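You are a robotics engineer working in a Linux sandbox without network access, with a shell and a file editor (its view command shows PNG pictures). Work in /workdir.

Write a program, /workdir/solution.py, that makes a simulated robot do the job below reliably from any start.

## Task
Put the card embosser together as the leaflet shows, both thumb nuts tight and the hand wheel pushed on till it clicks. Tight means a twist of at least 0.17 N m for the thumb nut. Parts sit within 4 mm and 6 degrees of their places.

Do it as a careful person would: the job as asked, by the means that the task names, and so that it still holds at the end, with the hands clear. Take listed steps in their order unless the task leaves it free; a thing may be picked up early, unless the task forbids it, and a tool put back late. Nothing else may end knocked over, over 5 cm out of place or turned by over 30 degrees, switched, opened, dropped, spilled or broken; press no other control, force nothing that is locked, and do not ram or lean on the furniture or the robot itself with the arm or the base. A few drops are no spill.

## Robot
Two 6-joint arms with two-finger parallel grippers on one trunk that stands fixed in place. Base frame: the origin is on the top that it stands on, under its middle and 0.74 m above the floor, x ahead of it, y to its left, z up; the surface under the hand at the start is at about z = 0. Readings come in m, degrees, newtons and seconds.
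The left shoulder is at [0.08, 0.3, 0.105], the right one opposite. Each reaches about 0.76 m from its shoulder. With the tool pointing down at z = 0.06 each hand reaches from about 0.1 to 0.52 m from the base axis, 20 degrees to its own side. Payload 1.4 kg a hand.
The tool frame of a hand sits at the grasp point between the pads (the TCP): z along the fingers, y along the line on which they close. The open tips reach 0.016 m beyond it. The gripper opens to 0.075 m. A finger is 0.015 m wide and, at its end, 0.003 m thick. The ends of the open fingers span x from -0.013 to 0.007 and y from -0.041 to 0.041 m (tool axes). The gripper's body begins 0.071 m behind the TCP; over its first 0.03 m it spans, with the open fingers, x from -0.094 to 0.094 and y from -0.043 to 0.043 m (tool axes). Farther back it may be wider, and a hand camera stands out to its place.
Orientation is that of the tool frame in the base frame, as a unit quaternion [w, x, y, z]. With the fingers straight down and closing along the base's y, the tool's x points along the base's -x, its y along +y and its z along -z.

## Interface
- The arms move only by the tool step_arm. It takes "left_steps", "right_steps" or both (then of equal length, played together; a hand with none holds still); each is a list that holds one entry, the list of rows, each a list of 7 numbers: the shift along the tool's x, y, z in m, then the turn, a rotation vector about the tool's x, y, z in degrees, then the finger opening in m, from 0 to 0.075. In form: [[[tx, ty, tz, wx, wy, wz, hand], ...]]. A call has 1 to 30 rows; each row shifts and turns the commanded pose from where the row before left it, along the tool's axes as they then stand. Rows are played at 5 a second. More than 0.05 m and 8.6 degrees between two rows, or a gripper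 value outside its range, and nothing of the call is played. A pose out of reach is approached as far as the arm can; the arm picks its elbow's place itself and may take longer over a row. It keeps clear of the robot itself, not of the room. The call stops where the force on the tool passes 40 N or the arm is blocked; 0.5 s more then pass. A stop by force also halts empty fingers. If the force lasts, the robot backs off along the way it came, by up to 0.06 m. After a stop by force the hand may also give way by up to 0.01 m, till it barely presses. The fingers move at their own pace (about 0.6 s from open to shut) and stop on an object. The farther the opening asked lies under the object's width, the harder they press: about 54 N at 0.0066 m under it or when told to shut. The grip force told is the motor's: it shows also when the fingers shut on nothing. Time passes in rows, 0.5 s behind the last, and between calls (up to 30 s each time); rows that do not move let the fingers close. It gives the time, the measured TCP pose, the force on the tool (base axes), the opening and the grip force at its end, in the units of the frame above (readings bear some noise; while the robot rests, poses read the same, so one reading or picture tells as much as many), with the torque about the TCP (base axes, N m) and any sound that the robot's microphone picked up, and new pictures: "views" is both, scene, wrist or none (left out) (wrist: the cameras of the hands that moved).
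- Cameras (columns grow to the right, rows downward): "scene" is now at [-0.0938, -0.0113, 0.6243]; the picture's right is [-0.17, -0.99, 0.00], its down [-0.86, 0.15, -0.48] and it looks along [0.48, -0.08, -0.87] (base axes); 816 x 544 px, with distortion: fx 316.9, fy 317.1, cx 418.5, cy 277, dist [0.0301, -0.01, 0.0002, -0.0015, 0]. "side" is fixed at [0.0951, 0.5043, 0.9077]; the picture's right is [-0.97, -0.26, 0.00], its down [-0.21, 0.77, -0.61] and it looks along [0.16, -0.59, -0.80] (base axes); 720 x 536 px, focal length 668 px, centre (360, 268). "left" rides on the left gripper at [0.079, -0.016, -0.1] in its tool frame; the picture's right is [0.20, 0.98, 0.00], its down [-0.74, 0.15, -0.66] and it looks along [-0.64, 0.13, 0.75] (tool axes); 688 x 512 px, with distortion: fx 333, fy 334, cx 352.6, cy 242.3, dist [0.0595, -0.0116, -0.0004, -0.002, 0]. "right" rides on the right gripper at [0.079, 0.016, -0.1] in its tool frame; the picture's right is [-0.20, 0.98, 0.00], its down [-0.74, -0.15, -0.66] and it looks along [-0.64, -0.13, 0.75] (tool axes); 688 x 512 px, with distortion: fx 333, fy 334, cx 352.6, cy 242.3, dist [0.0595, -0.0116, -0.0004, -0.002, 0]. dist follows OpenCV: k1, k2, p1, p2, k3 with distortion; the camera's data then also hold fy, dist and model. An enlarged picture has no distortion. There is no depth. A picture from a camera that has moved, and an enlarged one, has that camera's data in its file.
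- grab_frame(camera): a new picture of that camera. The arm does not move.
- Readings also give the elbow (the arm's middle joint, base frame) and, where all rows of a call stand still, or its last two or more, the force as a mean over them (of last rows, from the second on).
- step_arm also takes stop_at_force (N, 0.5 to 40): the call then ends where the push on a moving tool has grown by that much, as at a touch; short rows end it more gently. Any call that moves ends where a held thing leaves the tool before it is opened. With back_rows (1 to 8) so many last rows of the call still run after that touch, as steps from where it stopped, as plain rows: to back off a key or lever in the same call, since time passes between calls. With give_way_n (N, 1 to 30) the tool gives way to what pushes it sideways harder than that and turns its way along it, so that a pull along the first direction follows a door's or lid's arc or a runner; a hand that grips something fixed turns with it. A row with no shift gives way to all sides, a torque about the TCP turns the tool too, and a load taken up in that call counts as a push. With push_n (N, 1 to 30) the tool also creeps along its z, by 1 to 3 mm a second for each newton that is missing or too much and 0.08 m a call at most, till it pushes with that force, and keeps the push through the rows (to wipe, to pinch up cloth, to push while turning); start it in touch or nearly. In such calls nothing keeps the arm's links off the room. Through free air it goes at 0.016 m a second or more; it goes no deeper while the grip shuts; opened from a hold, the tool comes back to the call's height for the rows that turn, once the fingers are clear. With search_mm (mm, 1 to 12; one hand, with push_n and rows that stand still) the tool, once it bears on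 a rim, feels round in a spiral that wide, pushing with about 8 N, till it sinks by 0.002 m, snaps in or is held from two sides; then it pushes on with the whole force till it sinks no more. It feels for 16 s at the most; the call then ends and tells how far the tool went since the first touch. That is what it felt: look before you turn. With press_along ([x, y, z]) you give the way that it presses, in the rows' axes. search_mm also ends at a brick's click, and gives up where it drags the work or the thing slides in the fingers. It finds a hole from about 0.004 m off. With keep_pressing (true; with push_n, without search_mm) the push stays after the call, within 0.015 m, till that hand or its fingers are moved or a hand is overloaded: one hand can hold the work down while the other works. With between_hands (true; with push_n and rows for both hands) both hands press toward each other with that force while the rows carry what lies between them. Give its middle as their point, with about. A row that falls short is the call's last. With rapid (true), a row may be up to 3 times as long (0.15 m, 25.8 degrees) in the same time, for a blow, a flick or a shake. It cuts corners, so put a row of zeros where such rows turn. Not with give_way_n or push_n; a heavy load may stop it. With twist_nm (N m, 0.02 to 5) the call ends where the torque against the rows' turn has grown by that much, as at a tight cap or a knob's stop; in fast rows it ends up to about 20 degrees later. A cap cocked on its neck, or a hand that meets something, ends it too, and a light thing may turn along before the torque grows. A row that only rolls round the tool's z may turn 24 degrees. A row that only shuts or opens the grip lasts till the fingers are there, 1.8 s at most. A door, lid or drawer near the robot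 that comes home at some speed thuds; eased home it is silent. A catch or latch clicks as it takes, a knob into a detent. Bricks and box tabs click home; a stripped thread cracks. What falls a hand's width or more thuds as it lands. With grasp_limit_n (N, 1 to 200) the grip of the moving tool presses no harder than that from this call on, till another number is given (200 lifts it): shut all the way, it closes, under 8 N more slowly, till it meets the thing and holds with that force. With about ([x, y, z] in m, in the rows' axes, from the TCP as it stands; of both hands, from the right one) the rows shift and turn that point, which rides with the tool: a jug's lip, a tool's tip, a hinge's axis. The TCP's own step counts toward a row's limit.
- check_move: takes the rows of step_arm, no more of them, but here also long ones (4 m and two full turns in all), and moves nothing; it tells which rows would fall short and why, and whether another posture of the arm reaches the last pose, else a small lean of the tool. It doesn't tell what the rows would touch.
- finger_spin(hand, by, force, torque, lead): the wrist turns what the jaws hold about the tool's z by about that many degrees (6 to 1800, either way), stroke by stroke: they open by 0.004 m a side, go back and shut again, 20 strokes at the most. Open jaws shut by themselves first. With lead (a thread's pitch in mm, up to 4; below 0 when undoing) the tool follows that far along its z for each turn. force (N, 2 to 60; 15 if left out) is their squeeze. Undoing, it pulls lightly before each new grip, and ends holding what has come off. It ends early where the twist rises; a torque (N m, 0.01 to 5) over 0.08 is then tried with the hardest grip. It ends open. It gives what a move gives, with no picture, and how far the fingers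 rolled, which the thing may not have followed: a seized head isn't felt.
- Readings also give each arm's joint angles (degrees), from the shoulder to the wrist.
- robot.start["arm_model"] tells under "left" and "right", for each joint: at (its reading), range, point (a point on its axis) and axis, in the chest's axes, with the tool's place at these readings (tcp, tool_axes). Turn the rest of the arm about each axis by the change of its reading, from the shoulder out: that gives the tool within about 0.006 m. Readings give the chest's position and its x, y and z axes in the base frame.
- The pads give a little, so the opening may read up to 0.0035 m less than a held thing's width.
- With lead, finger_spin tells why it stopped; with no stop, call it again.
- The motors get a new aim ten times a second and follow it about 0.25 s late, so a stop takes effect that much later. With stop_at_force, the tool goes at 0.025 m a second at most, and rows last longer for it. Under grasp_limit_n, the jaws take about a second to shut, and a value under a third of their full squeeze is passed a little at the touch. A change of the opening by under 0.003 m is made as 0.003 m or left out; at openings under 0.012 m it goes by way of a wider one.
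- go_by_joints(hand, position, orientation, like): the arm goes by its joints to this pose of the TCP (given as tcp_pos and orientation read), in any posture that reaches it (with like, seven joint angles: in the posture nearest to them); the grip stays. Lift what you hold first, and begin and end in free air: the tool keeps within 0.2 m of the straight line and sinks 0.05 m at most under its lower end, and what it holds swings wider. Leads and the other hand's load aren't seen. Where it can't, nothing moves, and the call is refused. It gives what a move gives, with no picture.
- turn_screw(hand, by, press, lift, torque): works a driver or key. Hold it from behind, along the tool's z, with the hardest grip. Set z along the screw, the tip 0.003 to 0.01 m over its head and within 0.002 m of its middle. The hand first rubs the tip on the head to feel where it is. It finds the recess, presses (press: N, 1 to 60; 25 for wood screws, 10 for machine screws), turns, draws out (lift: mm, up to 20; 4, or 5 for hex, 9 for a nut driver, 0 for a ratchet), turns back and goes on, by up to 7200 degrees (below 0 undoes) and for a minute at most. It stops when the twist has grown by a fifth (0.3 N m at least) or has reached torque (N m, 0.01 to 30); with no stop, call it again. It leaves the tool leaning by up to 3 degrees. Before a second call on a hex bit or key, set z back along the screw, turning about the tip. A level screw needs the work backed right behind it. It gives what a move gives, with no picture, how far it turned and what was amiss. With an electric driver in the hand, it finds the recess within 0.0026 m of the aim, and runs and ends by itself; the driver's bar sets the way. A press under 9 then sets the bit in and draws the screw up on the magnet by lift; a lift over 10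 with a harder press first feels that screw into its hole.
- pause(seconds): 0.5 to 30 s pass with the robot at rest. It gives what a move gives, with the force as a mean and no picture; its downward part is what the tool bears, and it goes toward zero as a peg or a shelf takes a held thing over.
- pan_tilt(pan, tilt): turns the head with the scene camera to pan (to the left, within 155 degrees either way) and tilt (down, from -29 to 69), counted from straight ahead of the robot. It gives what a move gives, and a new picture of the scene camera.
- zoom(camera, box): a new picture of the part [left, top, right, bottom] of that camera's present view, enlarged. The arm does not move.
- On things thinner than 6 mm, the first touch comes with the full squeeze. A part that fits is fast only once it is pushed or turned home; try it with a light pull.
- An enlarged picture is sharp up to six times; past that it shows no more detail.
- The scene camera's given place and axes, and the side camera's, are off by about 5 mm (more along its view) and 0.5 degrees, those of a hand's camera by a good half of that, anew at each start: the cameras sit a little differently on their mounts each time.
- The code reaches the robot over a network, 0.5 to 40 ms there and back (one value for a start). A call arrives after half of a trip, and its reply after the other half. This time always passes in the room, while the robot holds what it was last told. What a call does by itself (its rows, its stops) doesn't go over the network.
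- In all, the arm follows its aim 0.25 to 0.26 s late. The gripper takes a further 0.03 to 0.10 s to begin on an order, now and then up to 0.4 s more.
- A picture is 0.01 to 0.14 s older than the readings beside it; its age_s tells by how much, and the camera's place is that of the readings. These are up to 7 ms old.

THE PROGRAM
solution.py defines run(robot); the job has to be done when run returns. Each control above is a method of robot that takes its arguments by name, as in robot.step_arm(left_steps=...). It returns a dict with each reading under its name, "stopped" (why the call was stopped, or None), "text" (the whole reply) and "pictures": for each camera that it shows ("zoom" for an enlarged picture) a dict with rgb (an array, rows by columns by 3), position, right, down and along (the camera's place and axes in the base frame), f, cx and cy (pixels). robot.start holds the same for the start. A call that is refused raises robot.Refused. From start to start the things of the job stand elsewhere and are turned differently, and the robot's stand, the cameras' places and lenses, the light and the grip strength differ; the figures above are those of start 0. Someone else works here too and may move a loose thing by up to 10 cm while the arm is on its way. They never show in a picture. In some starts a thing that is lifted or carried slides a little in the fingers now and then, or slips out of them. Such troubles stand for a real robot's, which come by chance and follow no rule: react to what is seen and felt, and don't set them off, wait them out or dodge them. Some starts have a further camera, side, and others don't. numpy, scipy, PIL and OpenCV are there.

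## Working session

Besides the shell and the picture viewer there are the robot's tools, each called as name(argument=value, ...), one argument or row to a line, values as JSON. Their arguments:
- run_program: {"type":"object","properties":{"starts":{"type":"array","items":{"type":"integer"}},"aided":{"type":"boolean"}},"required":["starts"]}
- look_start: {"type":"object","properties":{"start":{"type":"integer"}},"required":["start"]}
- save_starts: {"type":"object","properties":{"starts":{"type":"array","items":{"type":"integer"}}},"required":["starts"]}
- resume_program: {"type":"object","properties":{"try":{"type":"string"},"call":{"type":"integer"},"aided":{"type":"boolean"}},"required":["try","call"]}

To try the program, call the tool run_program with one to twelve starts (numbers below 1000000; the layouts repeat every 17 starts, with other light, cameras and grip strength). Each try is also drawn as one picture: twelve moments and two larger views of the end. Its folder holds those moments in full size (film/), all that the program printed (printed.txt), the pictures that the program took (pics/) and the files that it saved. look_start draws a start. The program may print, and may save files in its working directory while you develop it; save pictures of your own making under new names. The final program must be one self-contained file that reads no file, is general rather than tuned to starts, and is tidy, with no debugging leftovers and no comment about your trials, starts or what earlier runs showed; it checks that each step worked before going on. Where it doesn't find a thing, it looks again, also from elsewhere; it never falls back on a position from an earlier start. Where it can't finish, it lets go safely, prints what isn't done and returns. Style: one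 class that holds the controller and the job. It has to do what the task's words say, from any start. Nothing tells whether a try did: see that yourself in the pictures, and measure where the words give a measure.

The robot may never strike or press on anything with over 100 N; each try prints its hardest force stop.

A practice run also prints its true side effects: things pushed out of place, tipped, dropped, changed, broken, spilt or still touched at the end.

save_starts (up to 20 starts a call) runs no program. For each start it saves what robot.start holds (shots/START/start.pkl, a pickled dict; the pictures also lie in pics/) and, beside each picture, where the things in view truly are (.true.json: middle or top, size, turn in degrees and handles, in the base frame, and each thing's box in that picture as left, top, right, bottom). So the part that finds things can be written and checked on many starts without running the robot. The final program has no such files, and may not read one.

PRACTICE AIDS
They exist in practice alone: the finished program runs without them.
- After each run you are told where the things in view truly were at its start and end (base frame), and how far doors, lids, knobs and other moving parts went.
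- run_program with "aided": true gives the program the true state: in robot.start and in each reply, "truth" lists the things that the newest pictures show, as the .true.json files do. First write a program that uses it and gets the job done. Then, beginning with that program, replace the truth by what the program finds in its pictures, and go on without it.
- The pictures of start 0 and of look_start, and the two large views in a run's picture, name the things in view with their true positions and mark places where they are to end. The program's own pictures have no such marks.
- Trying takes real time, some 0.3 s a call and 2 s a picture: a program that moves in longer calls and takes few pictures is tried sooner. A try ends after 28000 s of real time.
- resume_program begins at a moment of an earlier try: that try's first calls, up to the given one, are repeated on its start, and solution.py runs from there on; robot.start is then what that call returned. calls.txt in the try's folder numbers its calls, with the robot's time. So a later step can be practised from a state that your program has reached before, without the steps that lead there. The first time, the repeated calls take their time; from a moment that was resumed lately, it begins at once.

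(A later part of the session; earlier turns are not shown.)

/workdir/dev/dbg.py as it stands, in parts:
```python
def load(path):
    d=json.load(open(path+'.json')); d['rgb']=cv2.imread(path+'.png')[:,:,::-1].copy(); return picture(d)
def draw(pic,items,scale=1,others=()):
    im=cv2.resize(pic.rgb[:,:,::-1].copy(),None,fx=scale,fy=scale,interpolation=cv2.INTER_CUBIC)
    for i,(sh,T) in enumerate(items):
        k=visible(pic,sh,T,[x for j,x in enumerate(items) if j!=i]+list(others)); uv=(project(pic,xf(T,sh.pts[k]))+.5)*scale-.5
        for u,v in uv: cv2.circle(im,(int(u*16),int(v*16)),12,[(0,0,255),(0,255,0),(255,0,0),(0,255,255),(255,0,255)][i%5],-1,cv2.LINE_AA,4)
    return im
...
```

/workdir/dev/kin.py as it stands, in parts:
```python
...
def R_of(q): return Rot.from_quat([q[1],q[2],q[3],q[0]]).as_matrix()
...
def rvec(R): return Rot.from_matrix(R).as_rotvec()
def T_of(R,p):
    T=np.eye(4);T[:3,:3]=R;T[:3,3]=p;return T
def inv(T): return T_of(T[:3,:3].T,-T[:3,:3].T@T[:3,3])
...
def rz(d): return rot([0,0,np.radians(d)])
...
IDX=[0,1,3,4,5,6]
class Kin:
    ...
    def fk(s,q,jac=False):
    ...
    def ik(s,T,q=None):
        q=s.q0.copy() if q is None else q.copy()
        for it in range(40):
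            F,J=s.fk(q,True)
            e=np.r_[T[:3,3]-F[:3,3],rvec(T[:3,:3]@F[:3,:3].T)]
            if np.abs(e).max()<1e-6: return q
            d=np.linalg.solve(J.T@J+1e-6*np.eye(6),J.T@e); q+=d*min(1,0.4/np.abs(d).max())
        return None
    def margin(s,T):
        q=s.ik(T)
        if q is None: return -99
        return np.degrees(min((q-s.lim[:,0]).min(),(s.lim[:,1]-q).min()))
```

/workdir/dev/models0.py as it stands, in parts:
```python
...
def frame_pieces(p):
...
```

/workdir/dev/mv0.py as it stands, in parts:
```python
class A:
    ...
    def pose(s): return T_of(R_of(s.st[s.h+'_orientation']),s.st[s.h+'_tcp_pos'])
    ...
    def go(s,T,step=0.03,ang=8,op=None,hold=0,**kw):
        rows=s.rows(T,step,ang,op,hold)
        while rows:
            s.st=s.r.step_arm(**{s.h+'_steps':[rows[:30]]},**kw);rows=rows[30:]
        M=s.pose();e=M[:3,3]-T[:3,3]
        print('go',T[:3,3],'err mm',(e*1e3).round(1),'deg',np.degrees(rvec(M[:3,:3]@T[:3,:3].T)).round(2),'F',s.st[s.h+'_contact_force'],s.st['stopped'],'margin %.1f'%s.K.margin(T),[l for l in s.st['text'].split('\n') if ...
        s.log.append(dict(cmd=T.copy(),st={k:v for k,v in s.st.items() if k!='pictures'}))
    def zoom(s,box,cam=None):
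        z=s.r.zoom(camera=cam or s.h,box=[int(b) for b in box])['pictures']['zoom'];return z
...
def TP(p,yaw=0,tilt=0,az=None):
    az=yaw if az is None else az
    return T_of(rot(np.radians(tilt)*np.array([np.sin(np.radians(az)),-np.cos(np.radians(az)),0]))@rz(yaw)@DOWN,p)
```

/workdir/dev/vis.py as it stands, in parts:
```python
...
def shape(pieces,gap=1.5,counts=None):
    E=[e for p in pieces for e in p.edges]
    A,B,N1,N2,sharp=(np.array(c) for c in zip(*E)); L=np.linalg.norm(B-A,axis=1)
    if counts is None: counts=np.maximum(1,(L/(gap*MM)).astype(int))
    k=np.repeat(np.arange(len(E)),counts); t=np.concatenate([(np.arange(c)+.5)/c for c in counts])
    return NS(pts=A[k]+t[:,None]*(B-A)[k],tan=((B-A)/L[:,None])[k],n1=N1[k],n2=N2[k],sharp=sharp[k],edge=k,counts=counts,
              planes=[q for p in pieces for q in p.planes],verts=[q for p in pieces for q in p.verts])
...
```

View /workdir/v/m.png

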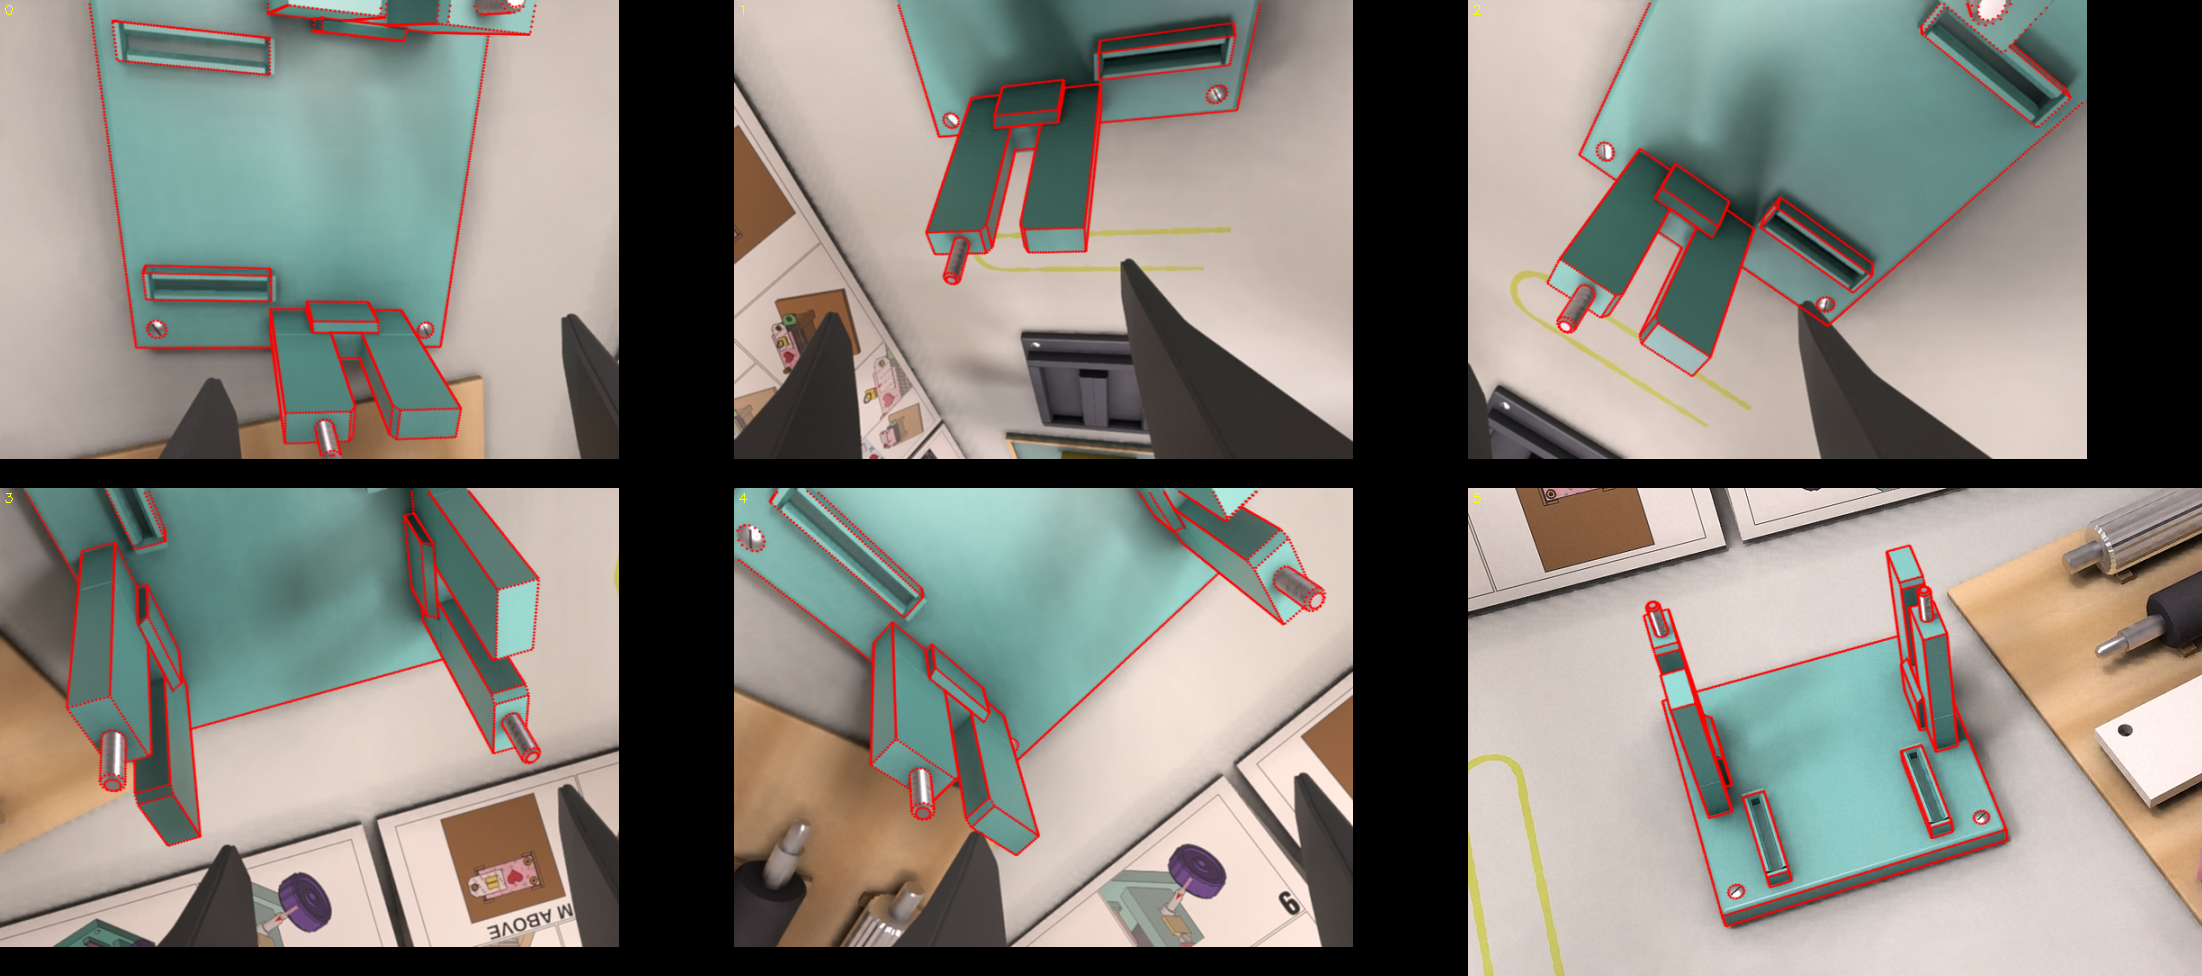

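```bash
cd /workdir/dev; cat > e2.py <<'E'
def run(robot):
    a=A(robot)
    a.go(TP([0.40,-0.29,0.18],0,15))
    T0=TP([0.355,-0.075,0.185],-70,14,35)
    a.go(T0,hold=2,views='wrist')
    q0=a.K.ik(T0)
    for j in range(6):
        for i,d in enumerate([.5,1,1.5,2,2.5,2,1.5,1,.5,0,-.5,-1,-1.5,-2,-2.5,-2,-1.5,-1,-.5,0]):
            q=q0.copy();q[j]+=np.radians(d*(1 if j<3 else 2))
            a.go(a.K.fk(q),hold=1,**({'views':'wrist'} if i%5==4 else {}))
    for i in range(4):
        a.st=robot.pause(seconds=1); a.log.append(dict(cmd=a.cmd.copy(),st=a.st))
    pickle.dump(a.log,open('log.pkl','wb'))
E
cat kin.py mv0.py e2.py | sed 's/^        print(.go.*$/        pass/' > ../solution.py
```

```text
(no output)
```

run_program(
  starts=[4],
)

```text
start 4: the program ran to its end; ended at 120 s after 126 calls; force stops 0; side effects: none; picture: runs/005_start4/film.png
truly, at the start (base frame, m): rubber roller middle [0.392, -0.296, 0.022], turned -168.0 degrees; fluted roller middle [0.455, -0.293, 0.022], turned -168.0 degrees; bearing block middle [0.273, -0.339, 0.016], turned -78.0 degrees; pressure block middle [0.227, -0.348, 0.015], turned -78.0 degrees; bearing block middle [0.282, -0.383, 0.016], turned -78.0 degrees; pressure block middle [0.236, -0.392, 0.015], turned -78.0 degrees; bridge plate middle [0.319, -0.276, 0.018], turned -78.0 degrees; feed table middle [0.224, -0.265, 0.03], turned -78.0 degrees; thumb nut middle [0.293, -0.427, 0.013], turned -78.0 degrees; thumb nut middle [0.244, -0.438, 0.013], turned -78.0 degrees; hand wheel middle [0.345, -0.401, 0.032], turned 12.0 degrees; parts board middle [0.344, -0.311, 0.007], turned -78.0 degrees; tie ribbon middle [0.364, 0.105, 0.001]; leaflet middle [0.634, -0.27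, 0.133], turned -90.0 degrees; leaflet middle [0.634, 0.16, 0.133], turned -90.0 degrees; leaflet middle [0.634, 0.59, 0.133], turned -90.0 degrees
truly, at the end (base frame, m): rubber roller middle [0.392, -0.296, 0.022], turned -168.0 degrees; fluted roller middle [0.455, -0.293, 0.022], turned -168.0 degrees; bearing block middle [0.273, -0.339, 0.016], turned -78.0 degrees; pressure block middle [0.227, -0.348, 0.015], turned -78.0 degrees; bearing block middle [0.282, -0.383, 0.016], turned -78.0 degrees; pressure block middle [0.236, -0.392, 0.015], turned -78.0 degrees; bridge plate middle [0.319, -0.276, 0.018], turned -78.0 degrees; feed table middle [0.224, -0.265, 0.03], turned -78.0 degrees; thumb nut middle [0.293, -0.427, 0.013], turned -78.0 degrees; thumb nut middle [0.244, -0.438, 0.013], turned -78.0 degrees; hand wheel middle [0.345, -0.401, 0.032], turned 12.0 degrees; tie ribbon middle [0.364, 0.105, 0.001]; leaflet middle [0.634, 0.16, 0.133], turned -90.0 degrees; parts board middle [0.344, -0.311, 0.007], turned -78.0 degrees; leaflet middle [0.634, -0.27, 0.133], turned -90.0 degrees; leaflet middle [0.634, 0.59, 0.133], turned -90.0 degrees
```

```bash
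cd /workdir/dev; cat > t6.py <<'E'
for f in ['kin','vis','dbg','models0']: exec(open(f+'.py').read())
import glob
FP,_=pickle.load(open('F1.pkl','rb'))
FP={k:v*30/29.5 for k,v in FP.items()}
sh=shape(frame_pieces(FP))
d=pickle.load(open('../shots/4/start.pkl','rb'));K=Kin(d,'right')
L=pickle.load(open('../runs/005_start4/log.pkl','rb'))
W=T_of(rz(-1.7),[0.384,-0.0665,0.011])
Wt=T_of(np.eye(3),[0.37,-0.061,0])
import os
Tc=None;rows=[]
for i,l in enumerate(L):
    qc=np.degrees(K.ik(l['cmd']));M=T_of(R_of(l['st']['right_orientation']),l['st']['right_tcp_pos']);qm=np.degrees(K.ik(M))
    if i==1: qc0=qc
    f='../runs/005_start4/pics/%03d_right'%(i+1);s=''
    if os.path.exists(f+'.png'):
        pic=load(f)
        if Tc is None: Tc=inv(M)@pic.T
        T,q,n=fit(pic,sh,inv(pic.T)@W,sigmas=(12,8,6,4,2,1,1))
        if i==1: W=pic.T@T; cv2.imwrite('../v/m.png',draw(pic,[(sh,T)]))
        qt=np.degrees(K.ik(W@inv(T)@inv(Tc))); qr=np.degrees(K.ik(pic.T@inv(Tc)))
        s=f'TRUE-read {(qt-qr).round(2)} q={q:.2f}'
    if i>=1:
        j=min((i-2)//20,5)
        if s or j in(0,1,3) or i>121: print(i,f'j{j} c {qc[j]-qc0[j]:5.2f} m {qm[j]-qc0[j]:5.2f}','lag',(qm-qc).round(2),s)
E
python3 t6.py
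```

```text
1 j-1 c  0.00 m -0.98 lag [-0.35  1.2  -0.91  1.17  0.44 -0.98] TRUE-read [ 0. -0.  0.  0.  0.  0.] q=0.87
2 j0 c  0.50 m -0.04 lag [-0.54  1.16 -0.84  1.03  0.46 -0.67] 
3 j0 c  1.00 m  0.49 lag [-0.51  1.17 -0.69  0.76  0.46 -0.72] 
4 j0 c  1.50 m  1.01 lag [-0.49  1.05 -0.48  0.66  0.27 -0.69] 
5 j0 c  2.00 m  1.45 lag [-0.55  0.9  -0.3   0.62  0.32 -0.67] 
6 j0 c  2.50 m  2.08 lag [-0.42  0.94 -0.29  0.56  0.39 -0.63] 
7 j0 c  2.00 m  2.01 lag [ 0.01  0.9  -0.2   0.51  0.38 -0.7 ] TRUE-read [ 0.09  0.14 -0.07 -0.01  0.11  0.27] q=0.92
8 j0 c  1.50 m  1.72 lag [ 0.22  0.89 -0.18  0.5   0.36 -0.57] 
9 j0 c  1.00 m  1.73 lag [ 0.73  0.95 -0.26  0.59  0.51 -0.58] 
10 j0 c  0.50 m  0.89 lag [ 0.39  0.81 -0.07  0.44  0.36 -0.66] 
11 j0 c -0.00 m  0.85 lag [ 0.85  0.92 -0.21  0.54  0.52 -0.54] 
12 j0 c -0.50 m -0.12 lag [ 0.38  0.91 -0.19  0.52  0.41 -0.6 ] 
13 j0 c -1.00 m -0.43 lag [ 0.57  0.95 -0.22  0.57  0.54 -0.5 ] TRUE-read [ 0.47  0.05  0.03 -0.07  0.11  0.26] q=0.91
14 j0 c -1.50 m -0.87 lag [ 0.63  0.92 -0.16  0.54  0.49 -0.51] 
15 j0 c -2.00 m -1.52 lag [ 0.48  0.95 -0.12  0.58  0.47 -0.5 ] 
16 j0 c -2.50 m -2.05 lag [ 0.45  0.77 -0.01  0.51  0.47 -0.45] 
17 j0 c -2.00 m -1.97 lag [ 0.03  0.76 -0.    0.5   0.47 -0.46] 
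18 j0 c -1.50 m -1.80 lag [-0.3   0.74  0.15  0.32  0.32 -0.6 ] 
19 j0 c -1.00 m -1.54 lag [-0.54  0.75  0.04  0.52  0.42 -0.44] TRUE-read [ 0.56  0.01 -0.1   0.14  0.28  0.31] q=0.87
20 j0 c -0.50 m -0.82 lag [-0.32  0.78 -0.01  0.54  0.5  -0.47] 
21 j0 c -0.00 m -0.47 lag [-0.47  0.72  0.04  0.48  0.38 -0.52] 
22 j1 c  0.50 m  0.71 lag [-0.44  0.21  0.1   0.44  0.38 -0.5 ] 
23 j1 c  1.00 m  0.73 lag [-0.42 -0.27  0.12  0.4   0.37 -0.63] 
24 j1 c  1.50 m  0.84 lag [-0.38 -0.66  0.03  0.49  0.44 -0.5 ] TRUE-read [-0.05 -0.01 -0.02  0.03  0.01  0.13] q=0.85
25 j1 c  2.00 m  0.87 lag [-0.41 -1.13  0.05  0.49  0.33 -0.52] 
26 j1 c  2.50 m  1.09 lag [-0.37 -1.41 -0.04  0.56  0.43 -0.59] 
27 j1 c  2.00 m  1.07 lag [-0.36 -0.93 -0.05  0.58  0.43 -0.58] 
28 j1 c  1.50 m  0.97 lag [-0.38 -0.53  0.1   0.43  0.37 -0.6 ] 
29 j1 c  1.00 m  1.05 lag [-0.34  0.05 -0.04  0.61  0.44 -0.47] 
30 j1 c  0.50 m  0.86 lag [-0.4   0.36  0.22  0.32  0.32 -0.6 ] TRUE-read [-0.07 -0.2   0.14 -0.12 -0.08  0.09] q=0.87
31 j1 c -0.00 m  0.84 lag [-0.38  0.84  0.15  0.41  0.33 -0.59] 
32 j1 c -0.50 m  0.71 lag [-0.33  1.21  0.    0.54  0.39 -0.55] 
33 j1 c -1.00 m -0.07 lag [-0.37  0.93  0.24  0.35  0.3  -0.5 ] 
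34 j1 c -1.50 m -0.59 lag [-0.3   0.91  0.05  0.5   0.42 -0.54] 
35 j1 c -2.00 m -0.59 lag [-0.28  1.41  0.03  0.52  0.43 -0.52] 
36 j1 c -2.50 m -1.60 lag [-0.34  0.9   0.21  0.36  0.33 -0.59] TRUE-read [ 0.03 -0.04  0.03 -0.01 -0.    0.14] q=0.86
37 j1 c -2.00 m -1.60 lag [-0.34  0.4   0.21  0.36  0.33 -0.59] 
38 j1 c -1.50 m -1.59 lag [-0.31 -0.09  0.25  0.31  0.34 -0.56] 
39 j1 c -1.00 m -1.59 lag [-0.29 -0.59  0.29  0.26  0.34 -0.54] 
40 j1 c -0.50 m -1.47 lag [-0.31 -0.97  0.18  0.41  0.28 -0.56] 
41 j1 c -0.00 m -1.10 lag [-0.29 -1.1   0.07  0.53  0.33 -0.52] 
42 j2 c  0.50 m  0.42 lag [-0.25 -1.12 -0.08  0.45  0.34 -0.48] TRUE-read [ 0.2   0.09 -0.15  0.08  0.22  0.25] q=0.87
48 j2 c  1.50 m  2.38 lag [-0.22 -1.09  0.88  0.36  0.35 -0.43] TRUE-read [ 0.13 -0.06 -0.07  0.04  0.13  0.21] q=0.87
54 j2 c -1.50 m  0.19 lag [-0.16 -1.01  1.69  0.42  0.41 -0.4 ] TRUE-read [ 0.13 -0.1  -0.06  0.06  0.11  0.31] q=0.87
59 j2 c -1.00 m -0.98 lag [-0.16 -1.01  0.02  0.35  0.34 -0.41] TRUE-read [ 0.08 -0.22  0.24 -0.1   0.04  0.22] q=0.85
62 j3 c  1.00 m  0.44 lag [-0.06 -0.97 -0.04 -0.56  0.48 -0.4 ] 
63 j3 c  2.00 m  0.52 lag [-0.12 -1.    0.34 -1.48  0.4  -0.52] 
64 j3 c  3.00 m  1.82 lag [-0.17 -0.96  0.33 -1.18  0.27 -0.37] 
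65 j3 c  4.00 m  2.61 lag [-0.18 -1.01  0.37 -1.39  0.25 -0.45] TRUE-read [ 0.14 -0.05 -0.09  0.09  0.12  0.16] q=0.86
66 j3 c  5.00 m  3.47 lag [-0.15 -1.03  0.4  -1.53  0.28 -0.43] 
67 j3 c  4.00 m  3.56 lag [-0.12 -1.03  0.42 -0.44  0.35 -0.31] 
68 j3 c  3.00 m  3.57 lag [-0.1  -0.98  0.35  0.57  0.33 -0.45] 
69 j3 c  2.00 m  2.57 lag [-0.15 -0.92  0.31  0.57  0.25 -0.42] 
70 j3 c  1.00 m  1.75 lag [-0.12 -0.99  0.43  0.75  0.29 -0.32] 
71 j3 c -0.00 m  0.93 lag [-0.11 -1.03  0.52  0.93  0.3  -0.4 ] TRUE-read [ 0.09  0.01 -0.14  0.05  0.09  0.14] q=0.86
72 j3 c -1.00 m  0.14 lag [-0.07 -1.    0.45  1.14  0.44 -0.31] 
73 j3 c -2.00 m -1.19 lag [-0.12 -1.1   0.53  0.81  0.31 -0.3 ] 
74 j3 c -3.00 m -1.71 lag [-0.1  -0.89  0.33  1.29  0.32 -0.37] 
75 j3 c -4.00 m -2.84 lag [-0.1  -0.97  0.39  1.16  0.32 -0.23] 
76 j3 c -5.00 m -3.93 lag [-0.11 -0.97  0.44  1.07  0.34 -0.25] 
77 j3 c -4.00 m -4.06 lag [-0.06 -1.04  0.54 -0.06  0.31 -0.2 ] TRUE-read [ 0.09 -0.02 -0.11 -0.03 -0.11  0.28] q=0.88
78 j3 c -3.00 m -3.81 lag [-0.07 -0.98  0.45 -0.81  0.39 -0.3 ] 
79 j3 c -2.00 m -3.32 lag [-0.04 -0.94  0.43 -1.32  0.38 -0.26] 
80 j3 c -1.00 m -2.12 lag [ 0.   -0.92  0.35 -1.12  0.41 -0.27] 
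81 j3 c -0.00 m -0.90 lag [-0.05 -0.95  0.45 -0.9   0.36 -0.3 ] 
83 j4 c  2.00 m  1.30 lag [-0.03 -0.91  0.41 -0.82 -0.7  -0.25] TRUE-read [ 0.08 -0.1   0.06 -0.06  0.06  0.2 ] q=0.87
89 j4 c  2.00 m  3.10 lag [-0.04 -0.95  0.53 -0.86  1.1  -0.34] TRUE-read [ 0.37  0.18 -0.27  0.21  0.56  0.29] q=0.89
94 j4 c -3.00 m -1.91 lag [-0.02 -0.83  0.38 -0.65  1.09 -0.22] TRUE-read [ 0.17  0.   -0.07 -0.1   0.16  0.25] q=0.87
100 j4 c -1.00 m -1.63 lag [-0.1  -0.87  0.49 -0.61 -0.63 -0.35] TRUE-read [ 0.02 -0.08  0.03  0.   -0.25  0.02] q=0.86
106 j5 c  5.00 m  4.14 lag [-0.1  -0.91  0.49 -0.55 -0.37 -0.86] TRUE-read [ 0.13 -0.04 -0.01 -0.07  0.25  0.17] q=0.86
112 j5 c -1.00 m -0.28 lag [-0.12 -0.9   0.54 -0.59 -0.33  0.72] TRUE-read [ 0.51  0.14 -0.26 -0.04  0.6   0.61] q=0.93
118 j5 c -3.00 m -3.68 lag [-0.01 -0.9   0.66 -0.66 -0.24 -0.68] TRUE-read [ 0.4   0.05 -0.15 -0.02  0.1   0.39] q=0.90
122 j5 c -0.00 m -0.97 lag [-0.07 -0.89  0.63 -0.58 -0.36 -0.97] 
123 j5 c -0.00 m -0.97 lag [-0.07 -0.89  0.66 -0.6  -0.36 -0.97] 
124 j5 c -0.00 m -0.90 lag [-0.16 -0.93  0.73 -0.64 -0.36 -0.9 ] TRUE-read [ 0.43  0.14 -0.22  0.08  0.28  0.34] q=0.90
125 j5 c -0.00 m -0.88 lag [-0.13 -0.83  0.58 -0.49 -0.31 -0.88] 
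```

```bash
cd /workdir/dev; cat > t6.py <<'E'
for f in ['kin','vis','dbg','models0']: exec(open(f+'.py').read())
import glob
FP,_=pickle.load(open('F1.pkl','rb'))
FP={k:v*30/29.5 for k,v in FP.items()}
sh=shape(frame_pieces(FP))
d=pickle.load(open('../shots/4/start.pkl','rb'));K=Kin(d,'right')
L=pickle.load(open('../runs/005_start4/log.pkl','rb'))
W=T_of(rz(-1.7),[0.384,-0.0665,0.011])
fs=sorted(glob.glob('../runs/005_start4/pics/*_right.png'))[1:]
ids=[1]+[2+i for i in range(120) if i%5==4]
Tc=None
for f,i in zip(fs,ids):
    l=L[i];qc=np.degrees(K.ik(l['cmd']));M=T_of(R_of(l['st']['right_orientation']),l['st']['right_tcp_pos'])
    pic=load(f[:-4])
    if Tc is None: Tc=inv(M)@pic.T;qc0=qc
    T,q,n=fit(pic,sh,inv(pic.T)@W,sigmas=(12,8,6,4,2,1,1))
    if i==1: W=pic.T@T
    Tt=W@inv(T)@inv(Tc);Tr=pic.T@inv(Tc)
    qt=np.degrees(K.ik(Tt)); qr=np.degrees(K.ik(Tr))
    print(i,(qc-qc0).round(1),'true-read',(qt-qr).round(2),((Tt-Tr)[:3,3]*1e3).round(1),l['st']['right_contact_force'],l['st']['right_moment'])
print(L[5]['st']['text'])
E
python3 t6.py
```

```text
1 [0. 0. 0. 0. 0. 0.] true-read [ 0. -0.  0.  0.  0.  0.] [-0.  0.  0.] [3.6, 0.8, 2.0] [-0.05, -0.02, 0.05]
6 [ 2.5 -0.   0.  -0.  -0.  -0. ] true-read [ 0.09  0.14 -0.07 -0.01  0.11  0.27] [ 0.4  0.5 -0.5] [3.9, 1.6, 2.6] [-0.05, 0.06, 0.03]
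11 [-0. -0.  0. -0. -0. -0.] true-read [ 0.47  0.05  0.03 -0.07  0.11  0.26] [-1.3  2.3 -0.4] [1.9, 1.3, 0.3] [-0.02, -0.03, 0.05]
16 [-2.5 -0.   0.  -0.  -0.  -0. ] true-read [ 0.56  0.01 -0.1   0.14  0.28  0.31] [-1.7  2.2  0.2] [2.3, 1.7, 0.9] [-0.01, 0.0, 0.05]
21 [-0. -0.  0. -0. -0. -0.] true-read [-0.05 -0.01 -0.02  0.03  0.01  0.13] [ 0.2 -0.3  0.1] [3.7, 1.2, 1.5] [-0.09, 0.01, 0.04]
26 [-0.   2.5  0.  -0.  -0.  -0. ] true-read [-0.07 -0.2   0.14 -0.12 -0.08  0.09] [-0.  -0.2  0.6] [-0.7, -1.0, 0.6] [-0.09, 0.05, -0.01]
31 [-0. -0.  0. -0. -0. -0.] true-read [ 0.03 -0.04  0.03 -0.01 -0.    0.14] [-0.1  0.1  0.1] [2.7, 1.4, 0.1] [-0.04, 0.05, 0.01]
36 [-0.  -2.5  0.  -0.  -0.  -0. ] true-read [ 0.2   0.09 -0.15  0.08  0.22  0.25] [-0.   0.7  0.1] [1.7, 0.5, 1.2] [-0.03, -0.01, 0.04]
41 [-0. -0.  0. -0. -0. -0.] true-read [ 0.13 -0.06 -0.07  0.04  0.13  0.21] [-0.2  0.4  0.6] [0.0, -0.5, 0.8] [-0.05, -0.03, 0.03]
46 [-0.  -0.   2.5 -0.  -0.  -0. ] true-read [ 0.13 -0.1  -0.06  0.06  0.11  0.31] [-0.3  0.4  0.8] [-0.3, -1.0, 1.2] [-0.03, 0.02, 0.02]
51 [-0. -0.  0. -0. -0. -0.] true-read [ 0.08 -0.22  0.24 -0.1   0.04  0.22] [-0.7  0.   0.1] [-2.0, -1.1, -2.7] [-0.07, 0.05, 0.01]
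56 [-0.  -0.  -2.5 -0.  -0.  -0. ] true-read [ 0.14 -0.05 -0.09  0.09  0.12  0.16] [-0.4  0.4  0.7] [-2.4, -1.5, -1.9] [-0.03, 0.01, 0.02]
61 [-0. -0.  0. -0. -0. -0.] true-read [ 0.09  0.01 -0.14  0.05  0.09  0.14] [0.1 0.4 0.6] [0.1, -1.2, 1.4] [-0.04, -0.03, 0.02]
66 [-0. -0.  0.  5. -0. -0.] true-read [ 0.09 -0.02 -0.11 -0.03 -0.11  0.28] [0.1 1.  0.8] [0.8, 0.3, 0.7] [0.01, -0.05, 0.04]
71 [-0. -0.  0. -0. -0. -0.] true-read [ 0.08 -0.1   0.06 -0.06  0.06  0.2 ] [-0.2  0.2  0.3] [-0.1, -0.4, -0.3] [-0.04, 0.04, -0.04]
76 [-0. -0.  0. -5. -0. -0.] true-read [ 0.37  0.18 -0.27  0.21  0.56  0.29] [-0.1  0.8 -0.2] [-0.4, 0.1, 0.4] [-0.07, 0.05, 0.02]
81 [-0. -0.  0. -0. -0. -0.] true-read [ 0.17  0.   -0.07 -0.1   0.16  0.25] [0.3 0.9 0.4] [-0.1, -0.5, -0.3] [0.04, -0.06, 0.02]
86 [-0. -0.  0. -0.  5. -0.] true-read [ 0.02 -0.08  0.03  0.   -0.25  0.02] [-0.6  0.6  0.5] [-1.0, -0.2, -0.3] [0.05, -0.04, 0.01]
91 [-0. -0.  0. -0. -0. -0.] true-read [ 0.13 -0.04 -0.01 -0.07  0.25  0.17] [0.2 0.3 0.2] [0.3, -0.3, -0.1] [-0.02, -0.09, 0.02]
96 [-0. -0.  0. -0. -5. -0.] true-read [ 0.51  0.14 -0.26 -0.04  0.6   0.61] [0.4 1.9 0.2] [-0.8, -1.2, 1.0] [-0.01, -0.06, 0.0]
101 [-0. -0.  0. -0. -0. -0.] true-read [ 0.4   0.05 -0.15 -0.02  0.1   0.39] [-0.6  2.2  0.5] [-0.7, -0.3, 0.8] [0.05, -0.04, -0.02]
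106 [-0. -0.  0. -0. -0.  5.] true-read [ 0.43  0.14 -0.22  0.08  0.28  0.34] [-0.5  1.9  0.1] [0.0, 0.0, 0.0] [0.03, -0.02, 0.04]
111 [-0. -0.  0. -0. -0. -0.] true-read [ 0.44  0.1  -0.14  0.02  0.26  0.51] [-0.5  2.   0.1] [-0.3, 0.6, 1.3] [0.05, 0.0, -0.02]
116 [-0. -0.  0. -0. -0. -5.] true-read [ 0.17 -0.05 -0.04 -0.03  0.01  0.27] [-0.3  1.   0.6] [-0.1, -0.3, 1.0] [0.03, 0.0, -0.02]
121 [-0. -0.  0. -0. -0. -0.] true-read [ 0.24  0.05 -0.16  0.    0.12  0.23] [-0.1  1.3  0.5] [-0.3, 0.5, -1.0] [-0.03, -0.01, 0.07]
t: 7.5
left_tcp_pos: [0.3969, 0.2929, 0.1132]
left_orientation: [-0.006, -0.004, 1.0, -0.008]
left_contact_force: [-0.5, 0.1, 0.3]
left_moment: [0.02, -0.01, -0.02]
left_opening: 0.0749
left_gripper_force: 0.2
left_joint angles: [0.6, 25.0, 0.0, 76.8, 78.9, 89.1, 1.1]
left_elbow: [0.1921, 0.2989, 0.344]
right_tcp_pos: [0.349, -0.0687, 0.1801]
right_orientation: [0.039, 0.555, 0.824, 0.104]
right_contact_force: [2.4, 1.6, 2.3]
right_moment: [-0.04, 0.04, 0.05]
right_opening: 0.0749
right_gripper_force: 0.0
right_joint angles: [31.6, 8.7, 0.0, 84.5, 74.1, 89.2, 99.6]
right_elbow: [0.1109, -0.269, 0.366]
right joints allow a turn about the tool's z of: [10.0, -230.0]
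chest position: [0.0001, 0.0001, 0.1053]
chest axes: [[1.0, 0.0, 0.0], [0.0, 1.0, 0.0], [0.0, 0.0, 1.0]]
head pan, tilt: [-19.8, 57.6]
```

```bash
cd /workdir/dev; cat >> mv0.py <<'E'
def joints(a,st=None):
    st=st or a.st
    q=np.radians(np.array(st[a.h+'_joint angles'])[IDX]); F,J=a.K.fk(q,True)
    e=np.array(st[a.h+'_tcp_pos'])-F[:3,3]; Jp=J[:3]; s2=np.radians(0.04)**2
    return q+s2*Jp.T@np.linalg.solve(s2*Jp@Jp.T+1e-8*np.eye(3),e)
def jrows(a,Q):
    rows=[]
    for q in Q:
        T=a.K.fk(q);D=inv(a.cmd)@T;rows.append([*map(float,D[:3,3]),*map(float,np.degrees(rvec(D[:3,:3]))),a.op]);a.cmd=T
    return rows
def jgo(a,Q,**kw):
    a.st=a.r.step_arm(**{a.h+'_steps':[jrows(a,Q)]},**kw); return joints(a)
E
cat > e3.py <<'E'
def run(robot):
    a=A(robot);rng=np.random.default_rng(0)
    a.go(TP([0.40,-0.29,0.18],0,15))
    T0=TP([0.36,-0.15,0.19],-20,18,35)
    a.go(T0,hold=2)
    q0=a.K.ik(T0);b=np.radians([0.55,1.1,1.3,1.1,0.9,0.7]);out=[]
    q=joints(a)
    for w in (1,2):
      for i in range(70):
        s=np.where(np.abs(q-q0)>np.radians(1.5),np.sign(q0-q),rng.choice([-1,1],6));A_=s*b*rng.uniform(0.8,2.4 if w==1 else 2.0,6)
        t0=a.st['t'];q2=jgo(a,[q]+[q+A_]*w+[q]);out.append(('pulse',w,A_,q2-q,a.st['t']-t0));q=q2
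    for w,n,hi,lo in [(1,16,2.2,0.6),(1,28,2.2,0.6),(1,28,1.6,0.6),(2,14,1.6,0.6),(2,14,1.3,0.5)]:
      for i in range(10):
        qt=q0+np.radians(rng.uniform(-1.5,1.5,6));q1=jgo(a,[(q+qt)/2,qt])
        Q=[qt+b*(-1)**k*(hi+(lo-hi)*k/(n-1)) for k in range(n) for _ in range(w)]+[qt]
        t0=a.st['t'];q=jgo(a,Q);out.append(('dither',(w,n,hi,lo),q1-qt,q-qt,a.st['t']-t0,a.pose()[:3,3]-a.cmd[:3,3]))
    pickle.dump(out,open('log.pkl','wb'))
E
cat kin.py mv0.py e3.py | sed 's/^        print(.go.*$/        pass/' > ../solution.py
```

```text
(no output)
```

run_program(
  starts=[4],
)

```text
start 4: the program crashed; ended at 176 s after 144 calls; force stops 0; side effects: none; picture: runs/006_start4/film.png
truly, at the start (base frame, m): rubber roller middle [0.392, -0.296, 0.022], turned -168.0 degrees; fluted roller middle [0.455, -0.293, 0.022], turned -168.0 degrees; bearing block middle [0.273, -0.339, 0.016], turned -78.0 degrees; pressure block middle [0.227, -0.348, 0.015], turned -78.0 degrees; bearing block middle [0.282, -0.383, 0.016], turned -78.0 degrees; pressure block middle [0.236, -0.392, 0.015], turned -78.0 degrees; bridge plate middle [0.319, -0.276, 0.018], turned -78.0 degrees; feed table middle [0.224, -0.265, 0.03], turned -78.0 degrees; thumb nut middle [0.293, -0.427, 0.013], turned -78.0 degrees; thumb nut middle [0.244, -0.438, 0.013], turned -78.0 degrees; hand wheel middle [0.345, -0.401, 0.032], turned 12.0 degrees; parts board middle [0.344, -0.311, 0.007], turned -78.0 degrees; tie ribbon middle [0.364, 0.105, 0.001]; leaflet middle [0.634, -0.27, 0.133], turned -90.0 degrees; leaflet middle [0.634, 0.16, 0.133], turned -90.0 degrees; leaflet middle [0.634, 0.59, 0.133], turned -90.0 degrees
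truly, at the end (base frame, m): rubber roller middle [0.392, -0.296, 0.022], turned -168.0 degrees; fluted roller middle [0.455, -0.293, 0.022], turned -168.0 degrees; bearing block middle [0.273, -0.339, 0.016], turned -78.0 degrees; pressure block middle [0.227, -0.348, 0.015], turned -78.0 degrees; bearing block middle [0.282, -0.383, 0.016], turned -78.0 degrees; pressure block middle [0.236, -0.392, 0.015], turned -78.0 degrees; bridge plate middle [0.319, -0.276, 0.018], turned -78.0 degrees; feed table middle [0.224, -0.265, 0.03], turned -78.0 degrees; thumb nut middle [0.293, -0.427, 0.013], turned -78.0 degrees; thumb nut middle [0.244, -0.438, 0.013], turned -78.0 degrees; hand wheel middle [0.345, -0.401, 0.032], turned 12.0 degrees; tie ribbon middle [0.364, 0.105, 0.001]; parts board middle [0.344, -0.311, 0.007], turned -78.0 degrees; leaflet middle [0.634, 0.16, 0.133], turned -90.0 degrees; leaflet middle [0.634, -0.27, 0.133], turned -90.0 degrees; leaflet middle [0.634, 0.59, 0.133], turned -90.0 degrees
Traceback (most recent call last):
  File "solution.py", line 101, in run
    t0=a.st['t'];q=jgo(a,Q);out.append(('dither',(w,n,hi,lo),q1-qt,q-qt,a.st['t']-t0,a.pose()[:3,3]-a.cmd[:3,3]))
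                   ~~~^^^^^
  File "solution.py", line 85, in jgo
    a.st=a.r.step_arm(**{a.h+'_steps':[jrows(a,Q)]},**kw); return joints(a)
         ~~~~~~~~~~~~^^^^^^^^^^^^^^^^^^^^^^^^^^^^^^^^^^^^
Refused: row 2 steps farther than a row can; nothing moved
```

```bash
cd /workdir/dev; cat > t7.py <<'E'
from kin import *
import glob
L=pickle.load(open(sorted(glob.glob('../runs/*/log.pkl'))[-1],'rb'))
b=np.radians([0.55,1.1,1.3,1.1,0.9,0.7])
im=np.full((600,1800,3),255,np.uint8)
for w in (1,2):
    P=[l for l in L if l[0]=='pulse' and l[1]==w];print('dt',np.mean([l[4] for l in P]))
    for j in range(6):
        x0,y0=j*300+20,w*300-40
        for k in range(4): cv2.line(im,(x0,y0-k*80),(x0+260,y0-k*80),(200,200,200));cv2.line(im,(x0+k*100-0,y0),(x0+k*100,y0-250),(200,200,200))
        for l in P:
            s=np.sign(l[2][j]);cv2.circle(im,(int(x0+100*abs(l[2][j])/b[j]),int(y0-160*s*np.degrees(l[3][j]))),2,(0,0,255) if s>0 else (255,0,0),-1)
cv2.imwrite('../v/m.png',im)
for key in dict.fromkeys(l[1] for l in L if l[0]=='dither'):
    P=[l for l in L if l[0]=='dither' and l[1]==key];E=np.degrees([l[3] for l in P]);X=np.array([l[5] for l in P])*1e3
    print(key,'dt',P[0][4],'mean',E.mean(0).round(2),'sd',E.std(0).round(2),'tcp',X.mean(0).round(2),X.std(0).round(2))
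E
python3 t7.py
```

```text
Traceback (most recent call last):
  File "/workdir/dev/t7.py", line 7, in <module>
    P=[l for l in L if l[0]=='pulse' and l[1]==w];print('dt',np.mean([l[4] for l in P]))
                       ~^^^
KeyError: 0
```

View /workdir/v/m.png

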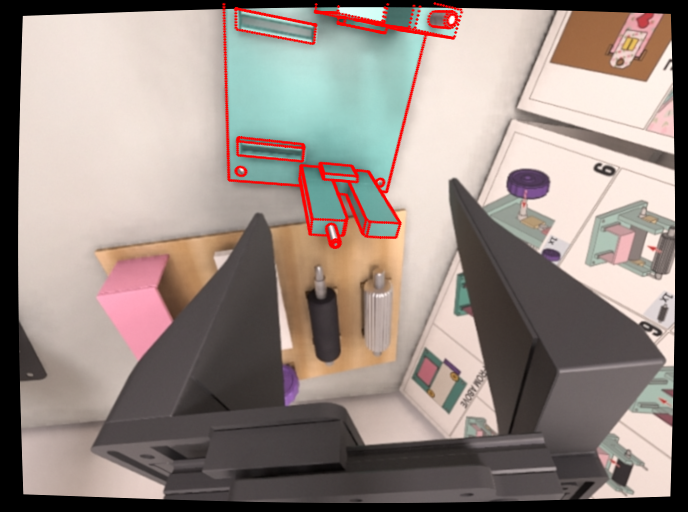

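```bash
cd /workdir/dev; sed -i 's/Q=\[qt+b\*(-1)/Q=[qt+b*np.array([1,1,-1,1,1,1])*(-1)/; s/out.append((.dither./pickle.dump(out,open("log.pkl","wb"));&/; s/for w,n,hi,lo in .*/for w,n,hi,lo in [(1,16,2.0,0.6),(1,28,2.0,0.6),(1,28,1.6,0.6),(2,14,1.6,0.6),(2,14,1.3,0.5)]:/' e3.py; cat kin.py mv0.py e3.py | sed 's/^        print(.go.*$/        pass/' > ../solution.py
```

```text
(no output)
```

run_program(
  starts=[4],
)

```text
start 4: the program ran to its end; ended at 512 s after 242 calls; force stops 0; side effects: none; picture: runs/007_start4/film.png
truly, at the start (base frame, m): rubber roller middle [0.392, -0.296, 0.022], turned -168.0 degrees; fluted roller middle [0.455, -0.293, 0.022], turned -168.0 degrees; bearing block middle [0.273, -0.339, 0.016], turned -78.0 degrees; pressure block middle [0.227, -0.348, 0.015], turned -78.0 degrees; bearing block middle [0.282, -0.383, 0.016], turned -78.0 degrees; pressure block middle [0.236, -0.392, 0.015], turned -78.0 degrees; bridge plate middle [0.319, -0.276, 0.018], turned -78.0 degrees; feed table middle [0.224, -0.265, 0.03], turned -78.0 degrees; thumb nut middle [0.293, -0.427, 0.013], turned -78.0 degrees; thumb nut middle [0.244, -0.438, 0.013], turned -78.0 degrees; hand wheel middle [0.345, -0.401, 0.032], turned 12.0 degrees; parts board middle [0.344, -0.311, 0.007], turned -78.0 degrees; tie ribbon middle [0.364, 0.105, 0.001]; leaflet middle [0.634, -0.27, 0.133], turned -90.0 degrees; leaflet middle [0.634, 0.16, 0.133], turned -90.0 degrees; leaflet middle [0.634, 0.59, 0.133], turned -90.0 degrees
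truly, at the end (base frame, m): rubber roller middle [0.392, -0.296, 0.022], turned -168.0 degrees; fluted roller middle [0.455, -0.293, 0.022], turned -168.0 degrees; bearing block middle [0.273, -0.339, 0.016], turned -78.0 degrees; pressure block middle [0.227, -0.348, 0.015], turned -78.0 degrees; bearing block middle [0.282, -0.383, 0.016], turned -78.0 degrees; pressure block middle [0.236, -0.392, 0.015], turned -78.0 degrees; bridge plate middle [0.319, -0.276, 0.018], turned -78.0 degrees; feed table middle [0.224, -0.265, 0.03], turned -78.0 degrees; thumb nut middle [0.293, -0.427, 0.013], turned -78.0 degrees; thumb nut middle [0.244, -0.438, 0.013], turned -78.0 degrees; hand wheel middle [0.345, -0.401, 0.032], turned 12.0 degrees; tie ribbon middle [0.364, 0.105, 0.001]; parts board middle [0.344, -0.311, 0.007], turned -78.0 degrees; leaflet middle [0.634, 0.16, 0.133], turned -90.0 degrees; leaflet middle [0.634, -0.27, 0.133], turned -90.0 degrees; leaflet middle [0.634, 0.59, 0.133], turned -90.0 degrees
```

```bash
cd /workdir/dev; python3 t7.py
```

```text
dt 1.1157142857142859
dt 1.3271428571428572
(1, 16, 2.0, 0.6) dt 4.0 mean [ 0.01  0.43  0.29 -0.06  0.32 -0.07] sd [0.15 0.21 0.1  0.18 0.16 0.31] tcp [ 0.31 -0.8  -3.96] [1.22 0.98 0.97]
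(1, 28, 2.0, 0.6) dt 6.399999999999977 mean [-0.05  0.55  0.28 -0.05  0.1  -0.16] sd [0.12 0.12 0.12 0.18 0.13 0.27] tcp [ 0.34 -0.59 -4.42] [0.75 0.72 0.85]
(1, 28, 1.6, 0.6) dt 6.300000000000011 mean [-0.19  0.37  0.52 -0.2   0.14 -0.21] sd [0.15 0.29 0.11 0.26 0.16 0.29] tcp [ 0.33 -1.61 -4.54] [1.23 0.74 1.62]
(2, 14, 1.6, 0.6) dt 6.300000000000011 mean [-0.26  0.23  0.45 -0.17  0.06 -0.3 ] sd [0.07 0.12 0.09 0.06 0.06 0.08] tcp [ 0.34 -1.84 -3.42] [0.3  0.33 0.36]
(2, 14, 1.3, 0.5) dt 6.300000000000011 mean [-0.16  0.31  0.35 -0.11  0.07 -0.25] sd [0.04 0.07 0.13 0.15 0.07 0.07] tcp [ 0.28 -1.27 -3.47] [0.28 0.31 0.41]
```

View /workdir/v/m.png

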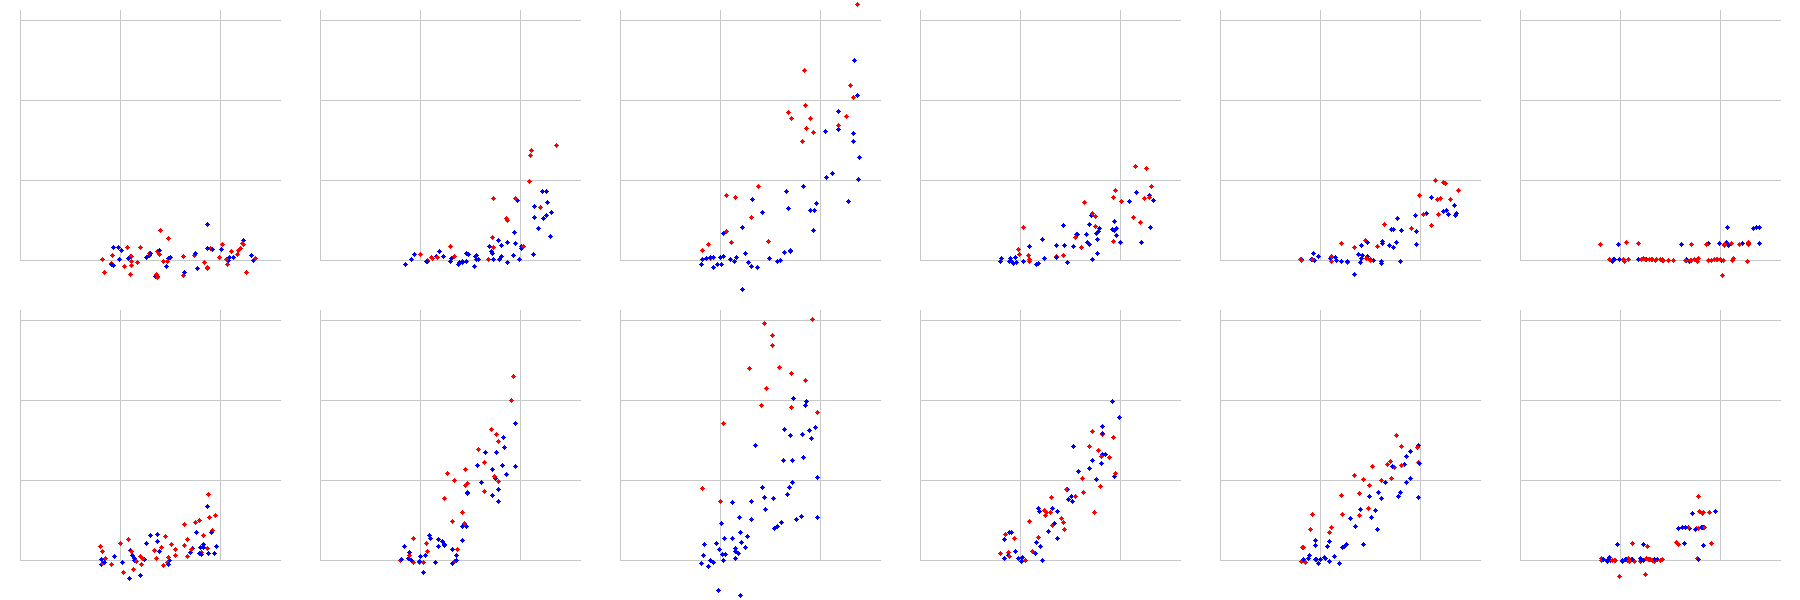

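```bash
cd /workdir/dev; cat > e4.py <<'E'
def run(robot):
    a=A(robot);l=A(robot,'left');out={}
    def chk(T):
        D=inv(a.cmd)@T
        r=robot.check_move(right_steps=[[[*map(float,D[:3,3]),*map(float,np.degrees(rvec(D[:3,:3]))),0.04]]]);return r
    r=chk(TP([0.183,-0.31,0.03],7,0));print(r)
    for x in (0.183,0.2,0.22,0.24,0.26):
        for t in (-30,-20,-10,0,10,20):
            r=chk(TP([x,-0.31,0.03],7,t));print(x,t,round(a.K.margin(TP([x,-0.31,0.03],7,t))),r['text'][:150].replace('\n',' '))
    l.go(TP([0.35,0.45,0.17],20,15))
    a.go(TP([0.36,-0.25,0.18],0,15))
    def sz(n,P,half):
        c=robot.start['pictures']['scene'];q=np.c_[c['right'],c['down'],c['along']].T@(P-c['position']);u=c['f']*q[0]/q[2]+c['cx'];v=c['f']*q[1]/q[2]+c['cy'];w=c['f']*half/q[2]
        out[n]=(a.zoom([u-w*1.5,v-w,u+w*1.5,v+w],'scene'),a.pose())
    a.go(TP([0.30,-0.20,0.13],-30,0),hold=2); sz('a',np.array([0.30,-0.2,0.2]),0.11)
    a.go(TP([0.30,-0.20,0.13],60,0),hold=2); sz('b',np.array([0.30,-0.2,0.2]),0.11)
    a.go(TP([0.30,-0.20,0.13],15,0),op=0.0,hold=4); sz('c',np.array([0.30,-0.2,0.2]),0.11)
    a.go(TP([0.30,-0.20,0.18],80,10,20))
    a.go(TP([0.17,-0.08,0.16],110,0),hold=2)
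    for op in (0.075,0.05,0.025,0.0):
        a.go(a.cmd,op=op,hold=4);out[op]=(a.zoom([130,120,560,440]),a.pose(),a.st['right_opening'])
    pickle.dump(out,open('log.pkl','wb'))
E
cat kin.py mv0.py e4.py | sed 's/^        print(.go.*$/        pass/' > ../solution.py
```

```text
(no output)
```

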